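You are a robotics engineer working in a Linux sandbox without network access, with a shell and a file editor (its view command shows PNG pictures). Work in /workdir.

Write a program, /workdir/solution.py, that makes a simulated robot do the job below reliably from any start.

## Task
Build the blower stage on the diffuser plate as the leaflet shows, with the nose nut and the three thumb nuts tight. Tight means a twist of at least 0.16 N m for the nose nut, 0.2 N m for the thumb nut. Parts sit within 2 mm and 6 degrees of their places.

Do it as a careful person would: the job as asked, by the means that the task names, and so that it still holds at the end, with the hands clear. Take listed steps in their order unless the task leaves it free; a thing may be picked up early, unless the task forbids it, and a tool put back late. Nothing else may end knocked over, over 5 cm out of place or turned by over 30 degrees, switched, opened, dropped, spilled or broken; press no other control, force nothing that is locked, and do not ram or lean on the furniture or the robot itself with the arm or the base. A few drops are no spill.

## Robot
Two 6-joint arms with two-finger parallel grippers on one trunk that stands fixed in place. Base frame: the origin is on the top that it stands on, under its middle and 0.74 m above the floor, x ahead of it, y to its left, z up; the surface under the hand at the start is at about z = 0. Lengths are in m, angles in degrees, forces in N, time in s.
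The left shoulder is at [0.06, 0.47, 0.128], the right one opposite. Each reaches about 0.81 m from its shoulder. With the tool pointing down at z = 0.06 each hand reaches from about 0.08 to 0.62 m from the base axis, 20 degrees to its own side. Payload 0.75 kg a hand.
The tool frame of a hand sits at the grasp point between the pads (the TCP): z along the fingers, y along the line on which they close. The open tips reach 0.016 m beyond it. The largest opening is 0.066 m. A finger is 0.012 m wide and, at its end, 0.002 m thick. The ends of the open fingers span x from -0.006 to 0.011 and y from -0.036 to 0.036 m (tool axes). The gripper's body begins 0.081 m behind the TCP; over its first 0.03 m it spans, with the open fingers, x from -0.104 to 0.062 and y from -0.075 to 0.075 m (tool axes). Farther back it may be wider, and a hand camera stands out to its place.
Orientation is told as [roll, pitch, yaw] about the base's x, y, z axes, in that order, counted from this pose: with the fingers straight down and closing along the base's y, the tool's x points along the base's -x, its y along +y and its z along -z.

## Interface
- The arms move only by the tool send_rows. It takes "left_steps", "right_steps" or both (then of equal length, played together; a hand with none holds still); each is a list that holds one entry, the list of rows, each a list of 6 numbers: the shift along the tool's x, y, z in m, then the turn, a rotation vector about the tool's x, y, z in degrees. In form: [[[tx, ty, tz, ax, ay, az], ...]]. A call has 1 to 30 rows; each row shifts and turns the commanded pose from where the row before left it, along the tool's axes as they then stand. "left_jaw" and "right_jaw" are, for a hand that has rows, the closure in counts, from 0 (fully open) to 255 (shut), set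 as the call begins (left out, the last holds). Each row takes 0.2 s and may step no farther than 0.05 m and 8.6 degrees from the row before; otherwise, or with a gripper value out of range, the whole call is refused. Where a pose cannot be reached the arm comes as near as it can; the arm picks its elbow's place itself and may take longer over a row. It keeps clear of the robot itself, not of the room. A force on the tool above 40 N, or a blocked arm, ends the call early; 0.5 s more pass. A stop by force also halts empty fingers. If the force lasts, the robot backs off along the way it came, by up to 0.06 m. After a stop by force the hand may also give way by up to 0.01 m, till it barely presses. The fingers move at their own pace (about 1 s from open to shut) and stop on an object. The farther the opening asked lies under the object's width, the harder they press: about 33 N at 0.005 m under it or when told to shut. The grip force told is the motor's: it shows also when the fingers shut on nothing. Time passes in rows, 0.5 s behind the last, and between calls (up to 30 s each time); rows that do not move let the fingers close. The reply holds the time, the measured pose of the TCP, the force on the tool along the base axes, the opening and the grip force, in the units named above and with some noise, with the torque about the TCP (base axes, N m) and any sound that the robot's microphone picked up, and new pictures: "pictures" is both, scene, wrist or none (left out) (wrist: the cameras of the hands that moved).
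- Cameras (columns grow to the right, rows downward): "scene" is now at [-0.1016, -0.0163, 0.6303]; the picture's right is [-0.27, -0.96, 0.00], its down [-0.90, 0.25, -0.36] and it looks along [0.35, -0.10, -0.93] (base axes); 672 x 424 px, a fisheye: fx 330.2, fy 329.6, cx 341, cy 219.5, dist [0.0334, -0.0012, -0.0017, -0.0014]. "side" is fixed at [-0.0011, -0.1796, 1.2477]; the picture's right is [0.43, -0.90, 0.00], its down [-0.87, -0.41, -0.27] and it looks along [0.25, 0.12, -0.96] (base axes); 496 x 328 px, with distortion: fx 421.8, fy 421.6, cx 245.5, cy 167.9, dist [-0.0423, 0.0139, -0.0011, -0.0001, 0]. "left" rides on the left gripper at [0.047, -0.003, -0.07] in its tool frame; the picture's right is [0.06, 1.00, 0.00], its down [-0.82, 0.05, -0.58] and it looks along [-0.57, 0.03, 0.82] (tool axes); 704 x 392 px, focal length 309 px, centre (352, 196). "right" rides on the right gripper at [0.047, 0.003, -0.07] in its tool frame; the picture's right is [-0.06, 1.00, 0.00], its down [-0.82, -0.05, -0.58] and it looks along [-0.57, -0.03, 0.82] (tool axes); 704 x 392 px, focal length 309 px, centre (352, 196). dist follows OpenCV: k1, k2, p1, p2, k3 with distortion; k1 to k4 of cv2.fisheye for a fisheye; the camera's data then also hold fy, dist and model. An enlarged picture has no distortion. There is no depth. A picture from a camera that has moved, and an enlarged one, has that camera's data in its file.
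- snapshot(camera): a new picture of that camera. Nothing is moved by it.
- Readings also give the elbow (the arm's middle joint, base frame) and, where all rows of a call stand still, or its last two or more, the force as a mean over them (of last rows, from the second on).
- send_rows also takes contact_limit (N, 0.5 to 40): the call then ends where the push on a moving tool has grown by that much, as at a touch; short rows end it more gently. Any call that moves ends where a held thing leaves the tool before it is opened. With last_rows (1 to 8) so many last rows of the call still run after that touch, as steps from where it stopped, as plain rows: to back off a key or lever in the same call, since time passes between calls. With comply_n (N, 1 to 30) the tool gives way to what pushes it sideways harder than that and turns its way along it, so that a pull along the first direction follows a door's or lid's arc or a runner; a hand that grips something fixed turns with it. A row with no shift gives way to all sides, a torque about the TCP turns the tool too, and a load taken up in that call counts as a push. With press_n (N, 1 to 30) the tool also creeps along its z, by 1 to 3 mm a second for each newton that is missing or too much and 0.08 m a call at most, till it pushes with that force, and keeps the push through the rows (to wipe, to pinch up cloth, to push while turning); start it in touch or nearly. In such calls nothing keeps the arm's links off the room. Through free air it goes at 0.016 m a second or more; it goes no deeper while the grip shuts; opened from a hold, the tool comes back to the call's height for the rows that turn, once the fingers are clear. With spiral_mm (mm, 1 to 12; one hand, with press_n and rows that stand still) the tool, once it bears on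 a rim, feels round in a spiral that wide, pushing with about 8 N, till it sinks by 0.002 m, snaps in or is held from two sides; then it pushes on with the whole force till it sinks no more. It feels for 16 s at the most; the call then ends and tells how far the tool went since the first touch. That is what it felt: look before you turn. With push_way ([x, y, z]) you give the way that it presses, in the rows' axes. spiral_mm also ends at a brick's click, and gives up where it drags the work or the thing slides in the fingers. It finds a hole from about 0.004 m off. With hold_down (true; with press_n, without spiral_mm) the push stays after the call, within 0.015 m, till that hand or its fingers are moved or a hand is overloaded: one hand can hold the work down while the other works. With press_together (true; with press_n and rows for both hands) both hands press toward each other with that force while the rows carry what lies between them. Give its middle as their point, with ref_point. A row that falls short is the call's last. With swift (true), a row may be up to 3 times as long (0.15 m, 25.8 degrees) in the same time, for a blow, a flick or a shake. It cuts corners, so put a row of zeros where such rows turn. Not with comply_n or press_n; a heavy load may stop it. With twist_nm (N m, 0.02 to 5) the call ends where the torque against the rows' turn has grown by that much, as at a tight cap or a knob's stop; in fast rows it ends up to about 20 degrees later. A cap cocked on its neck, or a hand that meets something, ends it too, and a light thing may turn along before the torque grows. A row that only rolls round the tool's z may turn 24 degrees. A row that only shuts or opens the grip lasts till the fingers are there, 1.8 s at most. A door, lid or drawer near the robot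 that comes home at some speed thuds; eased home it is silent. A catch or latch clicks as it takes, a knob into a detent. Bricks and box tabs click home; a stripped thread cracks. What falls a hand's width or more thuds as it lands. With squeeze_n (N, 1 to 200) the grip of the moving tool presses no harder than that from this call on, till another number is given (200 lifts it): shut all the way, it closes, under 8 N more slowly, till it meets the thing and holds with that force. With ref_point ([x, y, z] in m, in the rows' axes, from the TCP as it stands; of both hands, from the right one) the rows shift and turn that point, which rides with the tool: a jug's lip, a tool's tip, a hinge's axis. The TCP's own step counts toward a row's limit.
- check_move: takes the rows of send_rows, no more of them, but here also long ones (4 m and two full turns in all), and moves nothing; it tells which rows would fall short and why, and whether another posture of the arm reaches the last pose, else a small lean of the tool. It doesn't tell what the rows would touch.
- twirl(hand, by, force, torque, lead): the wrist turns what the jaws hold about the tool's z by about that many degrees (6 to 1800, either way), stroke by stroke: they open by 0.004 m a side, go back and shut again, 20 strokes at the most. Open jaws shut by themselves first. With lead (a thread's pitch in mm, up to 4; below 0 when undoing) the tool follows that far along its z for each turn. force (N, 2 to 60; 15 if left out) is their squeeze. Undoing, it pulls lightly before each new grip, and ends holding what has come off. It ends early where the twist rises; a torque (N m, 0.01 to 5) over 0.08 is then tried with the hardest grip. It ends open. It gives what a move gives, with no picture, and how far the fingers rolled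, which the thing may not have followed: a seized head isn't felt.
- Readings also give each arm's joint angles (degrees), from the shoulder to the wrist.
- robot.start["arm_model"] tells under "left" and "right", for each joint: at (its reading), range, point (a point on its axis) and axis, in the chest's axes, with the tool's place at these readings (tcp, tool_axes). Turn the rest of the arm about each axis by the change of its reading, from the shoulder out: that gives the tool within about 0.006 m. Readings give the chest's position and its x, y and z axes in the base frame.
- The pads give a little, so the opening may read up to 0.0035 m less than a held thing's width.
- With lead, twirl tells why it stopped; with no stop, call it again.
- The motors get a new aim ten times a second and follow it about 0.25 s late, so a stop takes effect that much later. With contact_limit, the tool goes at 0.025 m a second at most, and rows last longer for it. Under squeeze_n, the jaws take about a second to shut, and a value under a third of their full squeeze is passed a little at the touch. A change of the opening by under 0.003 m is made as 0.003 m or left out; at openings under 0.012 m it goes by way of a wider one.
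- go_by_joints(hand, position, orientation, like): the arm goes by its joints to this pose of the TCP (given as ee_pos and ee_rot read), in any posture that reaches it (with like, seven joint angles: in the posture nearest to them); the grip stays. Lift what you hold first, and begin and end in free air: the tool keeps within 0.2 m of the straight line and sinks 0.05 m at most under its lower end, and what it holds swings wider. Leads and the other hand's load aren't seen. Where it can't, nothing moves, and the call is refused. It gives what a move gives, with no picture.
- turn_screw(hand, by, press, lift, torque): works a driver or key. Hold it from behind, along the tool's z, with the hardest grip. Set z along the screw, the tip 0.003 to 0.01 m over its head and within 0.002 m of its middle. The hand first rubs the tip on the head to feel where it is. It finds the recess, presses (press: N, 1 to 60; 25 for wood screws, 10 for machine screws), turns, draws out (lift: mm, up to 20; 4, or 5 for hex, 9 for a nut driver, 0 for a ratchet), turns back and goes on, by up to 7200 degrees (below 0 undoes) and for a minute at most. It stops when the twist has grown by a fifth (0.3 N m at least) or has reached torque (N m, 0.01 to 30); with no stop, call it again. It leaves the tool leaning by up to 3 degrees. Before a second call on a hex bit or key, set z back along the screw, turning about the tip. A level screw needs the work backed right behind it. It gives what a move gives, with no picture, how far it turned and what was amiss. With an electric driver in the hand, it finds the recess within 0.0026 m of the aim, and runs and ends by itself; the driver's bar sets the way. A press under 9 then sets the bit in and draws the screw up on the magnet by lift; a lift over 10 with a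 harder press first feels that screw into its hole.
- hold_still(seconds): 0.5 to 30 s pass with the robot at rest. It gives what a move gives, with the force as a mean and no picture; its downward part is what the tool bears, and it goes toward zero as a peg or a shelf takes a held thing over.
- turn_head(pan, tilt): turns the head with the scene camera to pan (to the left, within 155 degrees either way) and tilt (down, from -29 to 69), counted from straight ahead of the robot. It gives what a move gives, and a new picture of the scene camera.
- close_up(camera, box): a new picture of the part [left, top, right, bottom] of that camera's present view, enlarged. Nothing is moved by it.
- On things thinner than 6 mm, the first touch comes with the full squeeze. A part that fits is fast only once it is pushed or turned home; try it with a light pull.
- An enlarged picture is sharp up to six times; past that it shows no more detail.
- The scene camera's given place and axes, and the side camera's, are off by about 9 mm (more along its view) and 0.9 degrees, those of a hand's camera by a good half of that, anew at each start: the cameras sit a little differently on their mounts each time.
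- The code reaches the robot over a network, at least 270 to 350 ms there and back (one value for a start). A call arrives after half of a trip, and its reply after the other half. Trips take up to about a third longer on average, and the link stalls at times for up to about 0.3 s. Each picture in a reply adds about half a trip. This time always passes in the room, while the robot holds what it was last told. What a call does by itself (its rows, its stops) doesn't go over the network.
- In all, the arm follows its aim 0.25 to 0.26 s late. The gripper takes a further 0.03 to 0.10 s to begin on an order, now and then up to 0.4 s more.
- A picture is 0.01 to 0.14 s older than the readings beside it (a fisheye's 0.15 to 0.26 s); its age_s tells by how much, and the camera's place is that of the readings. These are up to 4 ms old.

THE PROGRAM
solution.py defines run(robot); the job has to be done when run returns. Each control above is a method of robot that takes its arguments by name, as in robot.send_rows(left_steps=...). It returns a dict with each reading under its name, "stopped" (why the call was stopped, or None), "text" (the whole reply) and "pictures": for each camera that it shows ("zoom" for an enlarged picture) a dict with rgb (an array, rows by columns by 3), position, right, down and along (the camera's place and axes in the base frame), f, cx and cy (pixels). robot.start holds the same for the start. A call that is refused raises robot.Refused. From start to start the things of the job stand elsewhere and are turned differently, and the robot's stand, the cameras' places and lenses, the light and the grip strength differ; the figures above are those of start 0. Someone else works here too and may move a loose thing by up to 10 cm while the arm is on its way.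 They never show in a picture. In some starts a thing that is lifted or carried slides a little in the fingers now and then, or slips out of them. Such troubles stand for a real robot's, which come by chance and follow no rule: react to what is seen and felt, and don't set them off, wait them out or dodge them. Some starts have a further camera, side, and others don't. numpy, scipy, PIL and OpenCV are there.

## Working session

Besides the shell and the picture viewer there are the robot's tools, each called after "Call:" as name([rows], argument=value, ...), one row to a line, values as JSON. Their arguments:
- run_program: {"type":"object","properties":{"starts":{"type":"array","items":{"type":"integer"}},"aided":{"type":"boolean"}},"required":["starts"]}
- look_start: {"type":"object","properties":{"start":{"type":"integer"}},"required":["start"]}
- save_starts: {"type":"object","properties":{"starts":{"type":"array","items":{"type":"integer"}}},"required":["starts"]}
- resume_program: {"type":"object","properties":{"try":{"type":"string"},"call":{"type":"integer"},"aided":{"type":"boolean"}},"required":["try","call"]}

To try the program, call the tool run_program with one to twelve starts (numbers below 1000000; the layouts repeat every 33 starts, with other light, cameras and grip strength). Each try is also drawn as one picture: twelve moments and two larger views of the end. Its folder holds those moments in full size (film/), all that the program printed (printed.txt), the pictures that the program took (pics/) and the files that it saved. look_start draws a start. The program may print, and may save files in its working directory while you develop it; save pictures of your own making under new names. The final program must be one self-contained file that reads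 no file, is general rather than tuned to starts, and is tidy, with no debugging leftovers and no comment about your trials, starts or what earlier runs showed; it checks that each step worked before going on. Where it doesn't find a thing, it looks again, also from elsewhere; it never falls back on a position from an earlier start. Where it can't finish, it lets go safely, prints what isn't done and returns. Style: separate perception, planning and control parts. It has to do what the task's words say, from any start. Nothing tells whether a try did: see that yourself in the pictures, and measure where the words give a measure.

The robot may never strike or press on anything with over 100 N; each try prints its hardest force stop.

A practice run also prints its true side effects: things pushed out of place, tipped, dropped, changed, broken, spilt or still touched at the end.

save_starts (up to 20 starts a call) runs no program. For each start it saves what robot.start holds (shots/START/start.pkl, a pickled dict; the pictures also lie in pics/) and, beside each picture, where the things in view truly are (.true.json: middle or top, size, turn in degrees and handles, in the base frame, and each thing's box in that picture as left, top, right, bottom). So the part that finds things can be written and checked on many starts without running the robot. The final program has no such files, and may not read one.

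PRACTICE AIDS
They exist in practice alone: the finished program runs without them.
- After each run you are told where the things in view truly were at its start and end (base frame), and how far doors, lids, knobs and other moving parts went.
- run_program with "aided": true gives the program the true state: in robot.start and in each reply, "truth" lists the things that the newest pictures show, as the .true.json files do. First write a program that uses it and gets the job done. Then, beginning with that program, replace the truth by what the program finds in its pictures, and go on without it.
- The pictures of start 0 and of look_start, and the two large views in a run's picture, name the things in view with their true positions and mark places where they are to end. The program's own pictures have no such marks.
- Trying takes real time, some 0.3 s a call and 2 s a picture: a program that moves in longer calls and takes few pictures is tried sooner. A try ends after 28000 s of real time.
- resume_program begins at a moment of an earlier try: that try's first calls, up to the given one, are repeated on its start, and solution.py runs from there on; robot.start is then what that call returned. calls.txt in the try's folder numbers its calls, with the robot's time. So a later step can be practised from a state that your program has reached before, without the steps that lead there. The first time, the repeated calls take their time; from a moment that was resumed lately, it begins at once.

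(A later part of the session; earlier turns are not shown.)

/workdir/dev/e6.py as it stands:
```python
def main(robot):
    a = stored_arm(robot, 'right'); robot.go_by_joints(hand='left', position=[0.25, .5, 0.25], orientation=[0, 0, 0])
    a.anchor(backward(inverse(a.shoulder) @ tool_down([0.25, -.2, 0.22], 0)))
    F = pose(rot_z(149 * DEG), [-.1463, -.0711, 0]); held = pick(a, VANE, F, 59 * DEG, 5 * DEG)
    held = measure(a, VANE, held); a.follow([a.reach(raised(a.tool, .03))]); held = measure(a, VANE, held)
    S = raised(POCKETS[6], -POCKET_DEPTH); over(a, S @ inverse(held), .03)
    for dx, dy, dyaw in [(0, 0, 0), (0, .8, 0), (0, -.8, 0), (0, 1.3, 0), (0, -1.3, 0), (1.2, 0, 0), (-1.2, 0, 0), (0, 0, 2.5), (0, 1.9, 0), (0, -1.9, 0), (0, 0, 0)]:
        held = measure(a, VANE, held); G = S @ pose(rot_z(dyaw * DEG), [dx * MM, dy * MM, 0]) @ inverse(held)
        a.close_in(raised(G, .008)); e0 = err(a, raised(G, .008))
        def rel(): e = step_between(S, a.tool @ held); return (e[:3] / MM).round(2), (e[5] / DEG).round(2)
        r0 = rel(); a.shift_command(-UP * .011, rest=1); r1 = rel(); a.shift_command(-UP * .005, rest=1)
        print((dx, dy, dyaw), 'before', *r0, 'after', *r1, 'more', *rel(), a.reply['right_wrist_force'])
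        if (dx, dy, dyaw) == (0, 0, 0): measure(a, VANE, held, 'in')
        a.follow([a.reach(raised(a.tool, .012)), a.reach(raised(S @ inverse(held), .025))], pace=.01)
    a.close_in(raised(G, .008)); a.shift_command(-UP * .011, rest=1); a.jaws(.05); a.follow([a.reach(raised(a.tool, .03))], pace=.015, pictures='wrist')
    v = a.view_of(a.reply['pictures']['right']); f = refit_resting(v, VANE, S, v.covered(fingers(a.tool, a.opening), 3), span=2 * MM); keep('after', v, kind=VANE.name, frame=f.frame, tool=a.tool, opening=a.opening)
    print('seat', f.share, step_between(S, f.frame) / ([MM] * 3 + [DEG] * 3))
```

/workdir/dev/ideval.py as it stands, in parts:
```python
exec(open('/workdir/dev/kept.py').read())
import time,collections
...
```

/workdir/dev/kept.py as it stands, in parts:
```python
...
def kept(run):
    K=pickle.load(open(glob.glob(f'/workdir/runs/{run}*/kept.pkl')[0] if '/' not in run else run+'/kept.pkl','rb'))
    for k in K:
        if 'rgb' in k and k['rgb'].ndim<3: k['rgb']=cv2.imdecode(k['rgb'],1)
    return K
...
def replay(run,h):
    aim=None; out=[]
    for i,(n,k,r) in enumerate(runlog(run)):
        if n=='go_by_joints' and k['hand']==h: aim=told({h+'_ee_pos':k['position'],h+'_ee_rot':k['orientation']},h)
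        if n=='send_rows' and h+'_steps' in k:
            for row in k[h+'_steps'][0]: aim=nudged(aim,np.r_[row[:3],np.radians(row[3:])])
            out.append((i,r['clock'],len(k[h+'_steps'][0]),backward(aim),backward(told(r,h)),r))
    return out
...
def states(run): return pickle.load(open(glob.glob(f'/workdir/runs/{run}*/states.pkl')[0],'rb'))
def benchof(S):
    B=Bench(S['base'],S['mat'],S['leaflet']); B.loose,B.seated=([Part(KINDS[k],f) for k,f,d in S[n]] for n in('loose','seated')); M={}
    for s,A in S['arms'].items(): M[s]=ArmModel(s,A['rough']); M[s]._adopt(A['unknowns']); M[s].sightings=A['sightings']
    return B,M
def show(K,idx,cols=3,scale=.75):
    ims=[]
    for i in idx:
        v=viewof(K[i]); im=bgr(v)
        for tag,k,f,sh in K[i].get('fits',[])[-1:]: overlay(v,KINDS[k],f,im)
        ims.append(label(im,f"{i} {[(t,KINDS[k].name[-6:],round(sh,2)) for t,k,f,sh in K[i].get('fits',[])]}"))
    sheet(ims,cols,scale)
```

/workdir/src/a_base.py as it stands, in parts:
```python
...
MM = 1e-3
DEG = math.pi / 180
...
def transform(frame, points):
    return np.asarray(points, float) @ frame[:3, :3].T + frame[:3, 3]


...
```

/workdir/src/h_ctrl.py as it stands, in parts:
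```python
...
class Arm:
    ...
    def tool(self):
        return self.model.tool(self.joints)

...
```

View /workdir/v/a.png

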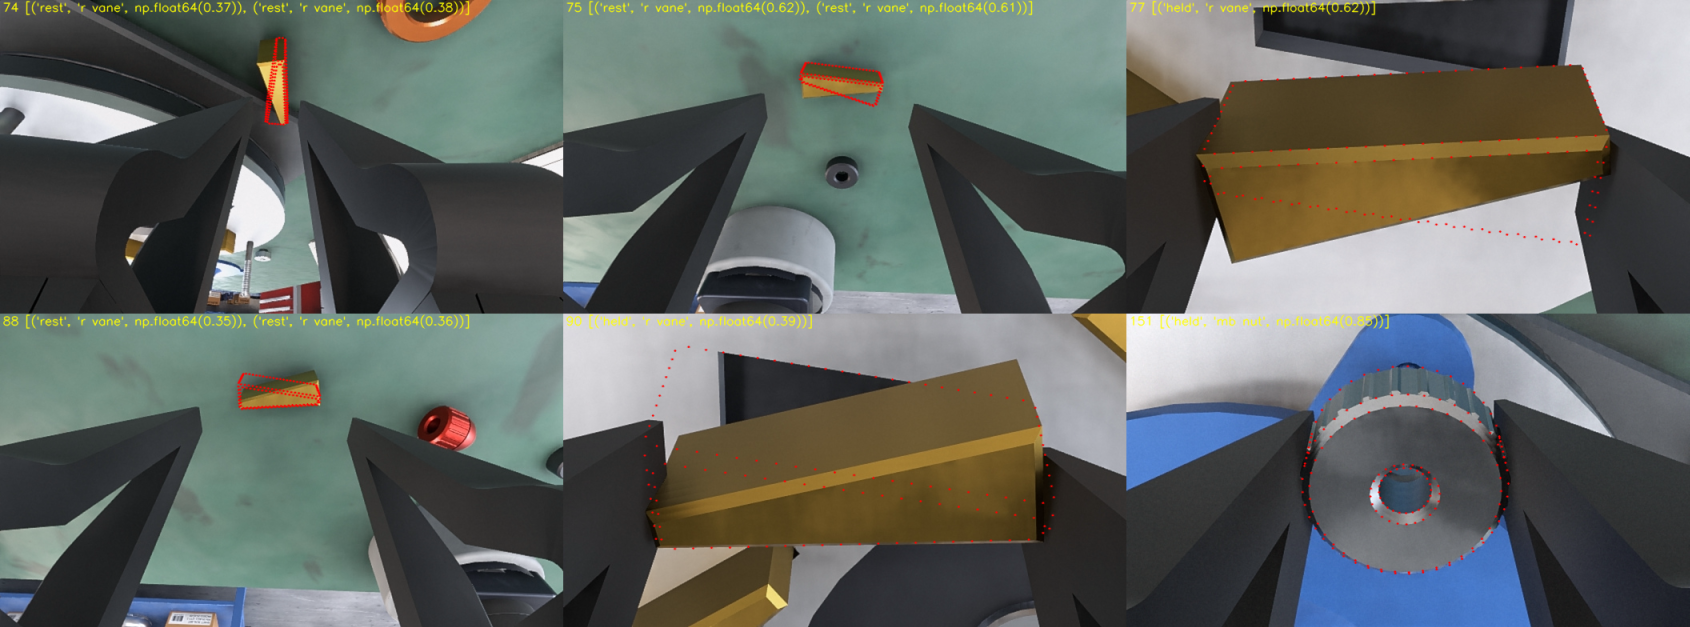

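```bash
cd /workdir && python3 - <<'EOF'
exec(open('/workdir/dev/kept.py').read())
S=states('032_start38'); B,M=benchof(S[-1][1]); m=M['right']
R=replay('032_start38','right')
for i,t,n,c,q,r in R:
    if 1049<=i<=1072:
        T=m.tool(q); p=transform(T,[2*MM,0,10*MM]); ax=transform(T,[0,0,10*MM]); Tc=m.tool(c)
        print(i,n,(p/MM).round(1),(ax/MM).round(1),'tilt',(T[:2,2]/DEG).round(1),'cmd',(transform(Tc,[0,0,10*MM])/MM).round(1),r['right_joint angles'],r['stopped'] and r['stopped'][:50])
EOF
grep -v "  id " runs/032_start39/lines.txt | awk '$1>1020 && $1<=1420' | cut -c1-150 | head -64
```

```text
1049 1 [93.9 -0.8 99.4] [92.1 -1.7 99.3] tilt [2.1 4.5] cmd [ 91.2  -1.8 117.8] [53.6, 49.9, 0.0, 34.4, -0.4, 92.2, -155.0] None
1050 2 [93.4  0.2 86.7] [91.6 -0.7 86.6] tilt [1.3 4. ] cmd [92.8 -0.6 96.9] [53.5, 51.3, 0.0, 34.2, 0.0, 92.0, -155.1] None
1051 1 [93.5  0.1 86.6] [91.7 -0.7 86.5] tilt [1.2 4. ] cmd [92.5  0.5 87.9] [53.5, 51.4, 0.0, 34.0, 0.1, 92.2, -155.1] None
1052 1 [93.6  0.1 86.5] [91.8 -0.7 86.4] tilt [1.2 4. ] cmd [92.4  0.3 86.1] [53.5, 51.5, 0.0, 33.7, 0.1, 92.4, -155.1] None
1053 1 [93.6  0.  86.4] [91.8 -0.8 86.3] tilt [1.1 3.9] cmd [92.3  0.2 84.4] [53.5, 51.6, 0.0, 33.7, 0.1, 92.4, -155.1] None
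1054 1 [93.7  0.1 86.4] [91.9 -0.8 86.3] tilt [1. 4.] cmd [92.2  0.2 82.7] [53.4, 51.6, 0.0, 33.6, 0.2, 92.4, -155.2] None
1055 16 [94.1  1.4 80.3] [93.6 -0.5 80.2] tilt [0.8 3.8] cmd [92.2  0.2 82.7] [53.3, 52.5, 0.0, 33.1, 0.3, 92.4, 154.3] None
1056 1 [94.   1.5 80.2] [93.5 -0.4 80.1] tilt [0.7 3.7] cmd [95.3  1.4 98.7] [53.3, 52.8, 0.0, 32.4, 0.3, 92.9, 154.6] None
1057 2 [93.8  1.7 80.2] [93.3 -0.2 80.1] tilt [0.6 3.7] cmd [ 95.7   1.9 121. ] [53.2, 52.8, 0.0, 32.5, 0.5, 92.9, 154.6] None
1058 1 [93.9  1.4 80.2] [93.4 -0.5 80.1] tilt [0.6 3.8] cmd [95.   1.7 98.6] [53.2, 52.7, 0.0, 32.8, 0.5, 92.6, 154.6] None
1059 16 [96.9  1.6 80.2] [95.1  0.7 80.1] tilt [0.5 4.1] cmd [95.   1.7 98.6] [53.0, 53.3, 0.0, 31.5, 0.8, 93.1, -154.6] None
1060 1 [97.2  1.6 83.2] [95.4  0.7 83.2] tilt [0.6 4.2] cmd [ 95.5   2.1 117.3] [53.0, 53.3, 0.0, 31.0, 0.8, 93.5, -155.2] None
1061 1 [96.1  0.4 86.6] [94.3 -0.4 86.5] tilt [-0.   4.2] cmd [ 93.2   0.1 101.4] [52.9, 53.4, 0.0, 30.2, 1.2, 94.6, -155.2] None
1062 1 [93.6 -0.6 85.9] [91.8 -1.4 85.9] tilt [-0.8  4. ] cmd [ 90.3  -1.1 101.3] [52.8, 53.4, 0.0, 30.3, 1.7, 95.2, -155.1] None
1063 1 [93.7 -0.7 85.8] [91.9 -1.5 85.8] tilt [-0.8  4. ] cmd [ 90.9  -0.9 101.3] [52.8, 53.4, 0.0, 30.3, 1.8, 95.2, -155.1] None
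1064 16 [93.9  1.3 84.8] [93.4 -0.7 84.6] tilt [-0.5  4.3] cmd [ 90.9  -0.9 101.3] [52.8, 53.2, 0.0, 30.8, 1.7, 94.3, 154.0] None
1065 16 [93.8 -1.2 88.2] [92.  -2.  88.2] tilt [-0.9  3.9] cmd [ 90.9  -0.9 101.3] [52.8, 53.6, 0.0, 29.3, 1.8, 96.0, -154.3] None
1066 1 [94.5 -0.3 78.9] [92.7 -1.1 78.9] tilt [-1.4  3.4] cmd [92.9 -0.8 92. ] [52.7, 55.0, 0.0, 28.4, 1.9, 96.2, -154.6] None
1067 16 [111.4 -19.2  75.8] [111.7 -17.3  75.9] tilt [-0.5  2.5] cmd [92.9 -0.8 92. ] [50.8, 55.0, 0.0, 28.9, 0.6, 96.0, -33.4] stopped in row 7 (right hand): the held thing left
1070 1 [120.7 -27.7  76.2] [121.  -25.8  76.3] tilt [0.  1.7] cmd [113.6 -15.4  94.2] [49.9, 55.1, 0.0, 28.7, -0.3, 96.4, -33.7] None
1071 7 [124.4 -22.3  81.4] [122.5 -23.   81.4] tilt [0.7 2.6] cmd [113.6 -15.4  94.2] [49.9, 54.9, 0.0, 28.2, -0.1, 95.9, -153.3] None
1072 1 [126.3 -23.8  81.4] [124.4 -24.6  81.4] tilt [0.8 2.7] cmd [113.6 -15.4  94.2] [49.6, 54.7, 0.0, 28.4, -0.2, 95.8, -154.4] None
  1025 #618   sight False False False
  1025 #619   held 0.73 [ 0.3 -0.8  0.8  0.2  0.2  0. ] v 118
  1034 #627   sink [-0.6  0.9  7.9] -> [-0.1  0.2 -5.2  0.1  0.2 -0.1] aim -6.5
  1039 #630   sink [  0.4  -0.3 -31.3] -> [  0.2  -0.3 -39.9  -0.8  -0.4   0.1] aim -42.5
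  1043 #633   seated True 0.61 [ 0.4 -0.1 -0.2  0.  -0.   0.1] v 119
  1043 #633 MOVE 19 spacer sleeve right lean 12 spin 330 w 16 from [-151. -461.] to [94.  0. 50.] cost 2.4
  1050 #636   confirm 0.89 [ 0.1 -0.4 -0.1  0.   0.   0. ] v 120
  1053 #639 TROUBLE the right arm was stopped: it fell short
  1057 #642 MOVE 20 spacer sleeve right lean 12 spin 300 w 16 from [-151. -462.] to [94.  0. 50.] cost 3.3
  1062 #645   confirm 0.94 [ 0.2  0.  -0.1  0.   0.   0. ] v 121
  1069 #651   picked 14.7
  1075 #652   sight False False False
  1075 #653   held 0.7 [ 0.5 -0.9  0.3 -0.5 -0.3  0. ] v 123
  1079 #656   sink [0.5 0.  4.1] -> [-0.3 -0.3 -7.9 -0.4  0.6 -0.1] aim -6.5
  1084 #660   sink [ -0.2  -0.5 -35.6] -> [ -0.4  -0.3 -39.2   0.4   0.5  -0.2] aim -42.5
  1089 #663   seated True 0.67 [ 0.2  0.2 -0.1 -0.  -0.  -0. ] v 124
  1089 #663 MOVE 21 inlet shroud right lean 0 spin 30 w 54 from [ 115. -361.] to [ 0.  0. 66.] cost 0.1
  1095 #665   confirm 0.78 [ 0.3  0.5  0.1 -0.1  0.2  0.1] v 125
  1105 #673   picked 54.6
  1110 #674   sight False False False
  1110 #675   held 0.63 [ 0.1  0.   0.1 -0.2  0.  -0. ] v 127
  1114 #678   sink [-0.  -0.   3.8] -> [-0.3 -0.1 -8.6 -1.1  0.6 -0.1] aim -6.5
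  1117 #680   sink [ -0.4  -0.5 -19.6] -> [ -0.1  -0.2 -19.4  -0.1   0.3  -0. ] aim -26.5
  1117 #680 TROUBLE the inlet shroud stuck on its way down
  1130 #687 MOVE 22 inlet shroud right lean 0 spin 90 w 54 from [  96. -283.] to [ 0.  0. 66.] cost 0.1
  1134 #689   confirm 0.78 [-0.5 -0.   0.5 -0.2  0.1 -0.3] v 128
  1142 #695   picked 54.6
  1147 #696   sight False False False
  1147 #697   held 0.7 [-0.2 -0.7  0.3 -0.2  0.2  0.1] v 130
  1152 #701   sink [-0.4  0.2  3.4] -> [-0.7 -0.7 -9.6 -0.9  0.8 -0.1] aim -6.5
  1155 #703   sink [ -0.3  -1.5 -19.6] -> [ -0.1  -1.1 -19.4  -0.4   0.   -0.2] aim -26.5
  1155 #703 TROUBLE the inlet shroud stuck on its way down
  1167 #710 MOVE 23 inlet shroud right lean 0 spin 90 w 54 from [  94. -282.] to [ 0.  0. 66.] cost 0.3
  1170 #712   confirm 0.76 [-0.   0.3  0.5 -0.2  0.1  0. ] v 131
  1180 #720   picked 54.6
  1190 #722   sight False False False
  1190 #723   held 0.71 [-0.2 -0.7  0.4 -0.2  0.2  0.1] v 133
  1194 #726   sink [-0.2 -0.2  2.2] -> [ 0.6  0.1 -8.1  0.2 -0.5  0.1] aim -6.5
  1196 #728   sink [ -0.    0.4 -20.1] -> [  0.2   0.2 -20.5   0.   -0.1   0. ] aim -26.5
  1196 #728 TROUBLE the inlet shroud stuck on its way down
  1213 #736 MOVE 24 inlet shroud right lean 0 spin 30 w 54 from [  94. -283.] to [ 0.  0. 66.] cost 0.3
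  1217 #738   confirm 0.77 [ 0.3  0.9  0.6 -0.1  0.1  0. ] v 134
  1227 #745   picked 54.6
  1234 #746   sight False False False
  1234 #747   held 0.72 [ 0.1  0.   0.4 -0.2  0.1 -0. ] v 136
  1238 #750   sink [-0.2 -0.3  4.3] -> [-0.5  0.7 -7.5  0.1  0.5  0.2] aim -6.5
  1240 #752   sink [ -0.6   0.2 -19.4] -> [ -0.5   0.3 -19.5   0.2   0.2   0.1] aim -26.5
  1240 #752 TROUBLE the inlet shroud stuck on its way down
  1255 #759 MOVE 25 inlet shroud right lean 12 spin 30 w 54 from [  95. -282.] to [ 0.  0. 66.] cost 0.6
  1258 #761   confirm 0.76 [-0.   0.1  0.5 -0.   0.  -0.1] v 137
  1267 #768   picked 54.6
  1272 #769   sight False False False
  1272 #770   held 0.75 [-0.2 -0.1 -0.1 -0.2  0.1  0. ] v 139
  1278 #775   sink [0.3 0.9 3.4] -> [ -0.1  -0.4 -10.2  -1.4   0.7   0.3] aim -6.5
  1280 #777   sink [ -0.8  -0.4 -19.8] -> [ -0.8  -0.4 -19.8  -0.2   0.2   0.2] aim -26.5
  1280 #777 TROUBLE the inlet shroud stuck on its way down
  1293 #784 MOVE 26 inlet shroud right lean -12 spin 30 w 54 from [ 140. -371.] to [ 0.  0. 66.] cost 0.7
  1296 #786   confirm 0.73 [-1.1 -0.4  0.5 -0.2  0.2 -6.6] v 140
  1304 #792   picked 54.6
  1310 #793   sight False False False
  1310 #794   held 0.43 [-1.6 -0.8  1.2 -1.   2.3  0.2] v 142
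  1326 #809   sink [-0.5 -0.   1.4] -> [-1.3 -1.  -7.7 -0.3  0.7  0.4] aim -6.5
  1328 #811   sink [ -1.   -1.1 -19.4] -> [ -1.   -1.1 -19.4  -0.2  -0.1   0.1] aim -26.5
  1328 #811 TROUBLE the inlet shroud stuck on its way down
```

```bash
cd /workdir && grep -v "  id " runs/032_start39/lines.txt | awk '$1>1328 && $1<=1440' | cut -c1-150 | head -24; grep -v "  id " runs/032_start39/lines.txt | grep -B3 "seated" | grep -E "seated|aim -9.0" | head -20 | cut -c1-120
python3 - <<'EOF'
exec(open('/workdir/dev/kept.py').read())
K=kept('032_start39'); show(K,[124,126,141,143,144,145],3,.8)
R=replay('032_start39','right')
for i,t,n,c,q,r in R:
    if 676<=i<=681 or 824<=i<=836: print(i,t,n,np.degrees(q).round(1),np.degrees(q-c).round(2),r['right_wrist_force'],r['right_opening'])
EOF
```

```text
  1342 #820 MOVE 27 inlet shroud right lean -12 spin 330 w 54 from [-174.  229.] to [ 0.  0. 66.] cost 0.8
  1346 #822   confirm 0.74 [ 1.7  1.  -0.1  0.2  0.2 -0.1] v 143
  1353 #826   picked 54.6
  1357 #829 TROUBLE the right arm was stopped: stopped in row 4 (right hand): the force on the tool passed its limit at 40 N (the readings are from af
  1363 #834 TROUBLE the right arm was stopped: stopped in row 4 (right hand): the force on the tool passed its limit at 40 N (the readings are from af
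  1376 #843 MOVE 28 inlet shroud right lean 12 spin 90 w 54 from [-173.  226.] to [ 0.  0. 66.] cost 0.8
  1382 #846   confirm 0.7 [-0.3  0.1 -0.  -0.1  0.1  0.7] v 144
  1390 #851   picked 54.6
  1399 #853   sight False False False
  1399 #854   held 0.76 [-0.2 -0.2  0.2 -0.4  0.2  0. ] v 146
  1402 #856   sink [0.6 0.4 1.5] -> [  0.3  -0.2 -10.2  -0.9   1.2  -0.1] aim -6.5
  1405 #858   sink [  0.3  -0.4 -22.6] -> [  0.3  -0.6 -23.   -0.7   0.2  -0.3] aim -26.5
  1409 #861   seated True 0.71 [ 0.6  0.4  0.2 -0.2  0.  -0.2] v 147
  1409 #861 MOVE 29 thumb nut left lean 0 spin 270 w 26 from [-165.   74.] to [-47.  81.  72.] cost 0.0
  1422 #865   confirm 0.72 [-0.3 -0.4  0.   0.   0.   0. ] v 149
  1428 #870   picked 24.4
  1436 #872   sight False False False
  1436 #873   held 0.88 [-0.2 -0.  -0.4 -0.7 -0.3 -0. ] v 151
   177 #80   sink [-0.3 -1.1 -5.2] -> [-0.2 -1.  -5.2 -0.5 -0.3 -0.3] aim -9.0
   181 #83   seated True 0.77 [-0.5 -0.2 -0.1  0.  -0.   0.1] v 46
   215 #103   sink [-0.1 -0.6 -5.2] -> [-0.3 -0.2 -5.2 -0.8 -0.1 -0.4] aim -9.0
   219 #106   seated True 0.69 [-0.5  0.1 -0.   0.  -0.  -0.2] v 50
   246 #122   sink [ 0.6 -0.2 -5.2] -> [ 0.4 -0.1 -5.5 -0.2 -0.7 -0.2] aim -9.0
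   250 #125   seated True 0.5 [ 0.3  0.9 -0.   0.  -0.  -0.1] v 54
   279 #139   sink [-0.5  0.1 -5.5] -> [-0.4  0.1 -5.6  0.3 -0.   0.1] aim -9.0
   283 #142   seated True 0.66 [ 0.2  0.2 -0.1 -0.  -0.   0.1] v 58
   347 #190   sink [-0.7 -1.  -5.8] -> [-0.  -0.4 -6.   0.1 -0.   0. ] aim -9.0
   351 #193   seated True 0.67 [-0.   0.8 -0.   0.  -0.  -0. ] v 65
   396 #224   sink [-0.1  1.  -5. ] -> [-0.1  0.5 -5.5 -0.1  0.   0.2] aim -9.0
   401 #227   seated True 0.65 [-0.7 -0.4 -0.   0.  -0.   0.1] v 69
   427 #245   sink [ 0.3 -0.5 -5.7] -> [ 0.5 -0.2 -5.7 -0.  -0.  -0.3] aim -9.0
   431 #248   seated True 0.79 [ 0.4 -0.   0.   0.  -0.   0.7] v 73
   496 #281   sink [ 0.9 -0.6 -5.5] -> [ 0.9 -0.5 -5.5 -0.9 -0.5  0.2] aim -9.0
   500 #284   seated True 0.73 [ 0.3 -0.2 -0.1  0.   0.   0.3] v 78
   581 #333   sink [-0.7 -0.8 -5.3] -> [-0.5 -0.7 -5.3 -0.4 -0.3 -0.2] aim -9.0
   586 #336   seated True 0.66 [-0.3  0.   0.   0.  -0.   0.1] v 85
   633 #365   seated True 0.72 [ 0.7  0.6  0.1  0.  -0.  -0. ] v 89
   682 #404   seated True 0.77 [ 0.5 -0.   0.  -0.  -0.  -0. ] v 93
676 1112.1 2 [55.7 19.7 80.8 -0.7 80.6 25.4] [0.05 0.54 0.38 0.01 0.11 0.04] [-4.1, -4.1, -3.1] 0.0546
677 1113.1 1 [55.6 19.8 80.6 -0.8 80.8 25.3] [-0.06  1.3   0.3   0.23  0.28 -0.04] [-2.7, -4.0, -5.1] 0.0546
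678 1114.5 3 [55.7 21.4 80.6 -0.9 80.6 25.4] [ 0.04  0.42  0.48 -0.03 -0.23  0.03] [-0.2, -0.8, -2.0] 0.0546
679 1115.9 3 [55.4 21.1 83.3 -0.4 77.4 24.9] [ 0.01  2.45 -0.47  0.05  0.63  0.02] [5.4, 9.0, 0.9] 0.0546
680 1117.1 2 [55.4 21.1 83.3 -0.5 77.3 24.9] [ 0.02 -0.72  0.43 -0.05 -0.04  0.03] [-6.8, -8.7, 8.2] 0.0546
681 1118.0 1 [55.4 21.1 83.3 -0.5 77.3 24.9] [ 0.02 -0.72  0.43 -0.05 -0.04  0.03] [-7.7, -8.7, 7.7] 0.0546
824 1349.6 1 [ 85.7  58.   31.1 -10.5  85.9  55.9] [-0.01  1.97 -0.62  0.13  0.71  0.05] [0.0, -12.7, -1.6] 0.0655
825 1351.5 1 [ 85.7  57.5  32.1 -10.6  85.   55.9] [-0.01  1.44  0.43 -0.   -0.15  0.06] [0.6, 15.6, 6.7] 0.0546
826 1352.8 2 [ 85.6  58.5  26.3 -10.2  90.   54.6] [-0.03  0.42  1.79  0.14 -0.7  -0.14] [-0.9, -15.2, -4.7] 0.0546
827 1354.3 25 [ 85.6  58.   30.6 -10.1  88.4  55. ] [ 33.17  47.13 -60.94 -17.7   21.41  95.53] [-1.8, -12.9, -3.9] 0.0546
830 1357.7 1 [85.6 57.8 30.8 -9.9 88.2 55. ] [-0.01  1.52  0.57  0.14 -0.05 -0.01] [-1.3, -8.1, -4.0] 0.0546
831 1358.9 2 [85.6 58.6 25.7 -9.7 92.6 54.3] [ 0.   -0.32  3.42  0.29 -1.74  0.53] [-1.4, -17.6, -5.2] 0.0546
832 1360.5 16 [85.6 57.9 27.5 -9.7 91.8 53.7] [  3.84   9.72 -19.63 -11.07  19.5   62.61] [-2.0, -17.6, -5.7] 0.0546
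835 1363.8 1 [85.6 58.1 27.1 -9.6 92.1 53.8] [0.02 1.71 0.29 0.07 0.14 0.11] [0.5, 3.8, -2.1] 0.0546
836 1365.0 2 [85.6 56.1 27.9 -9.5 91.5 53.7] [ 0.    3.25  1.94  0.15 -0.78  0.03] [0.6, 10.2, -4.8] 0.0546
```

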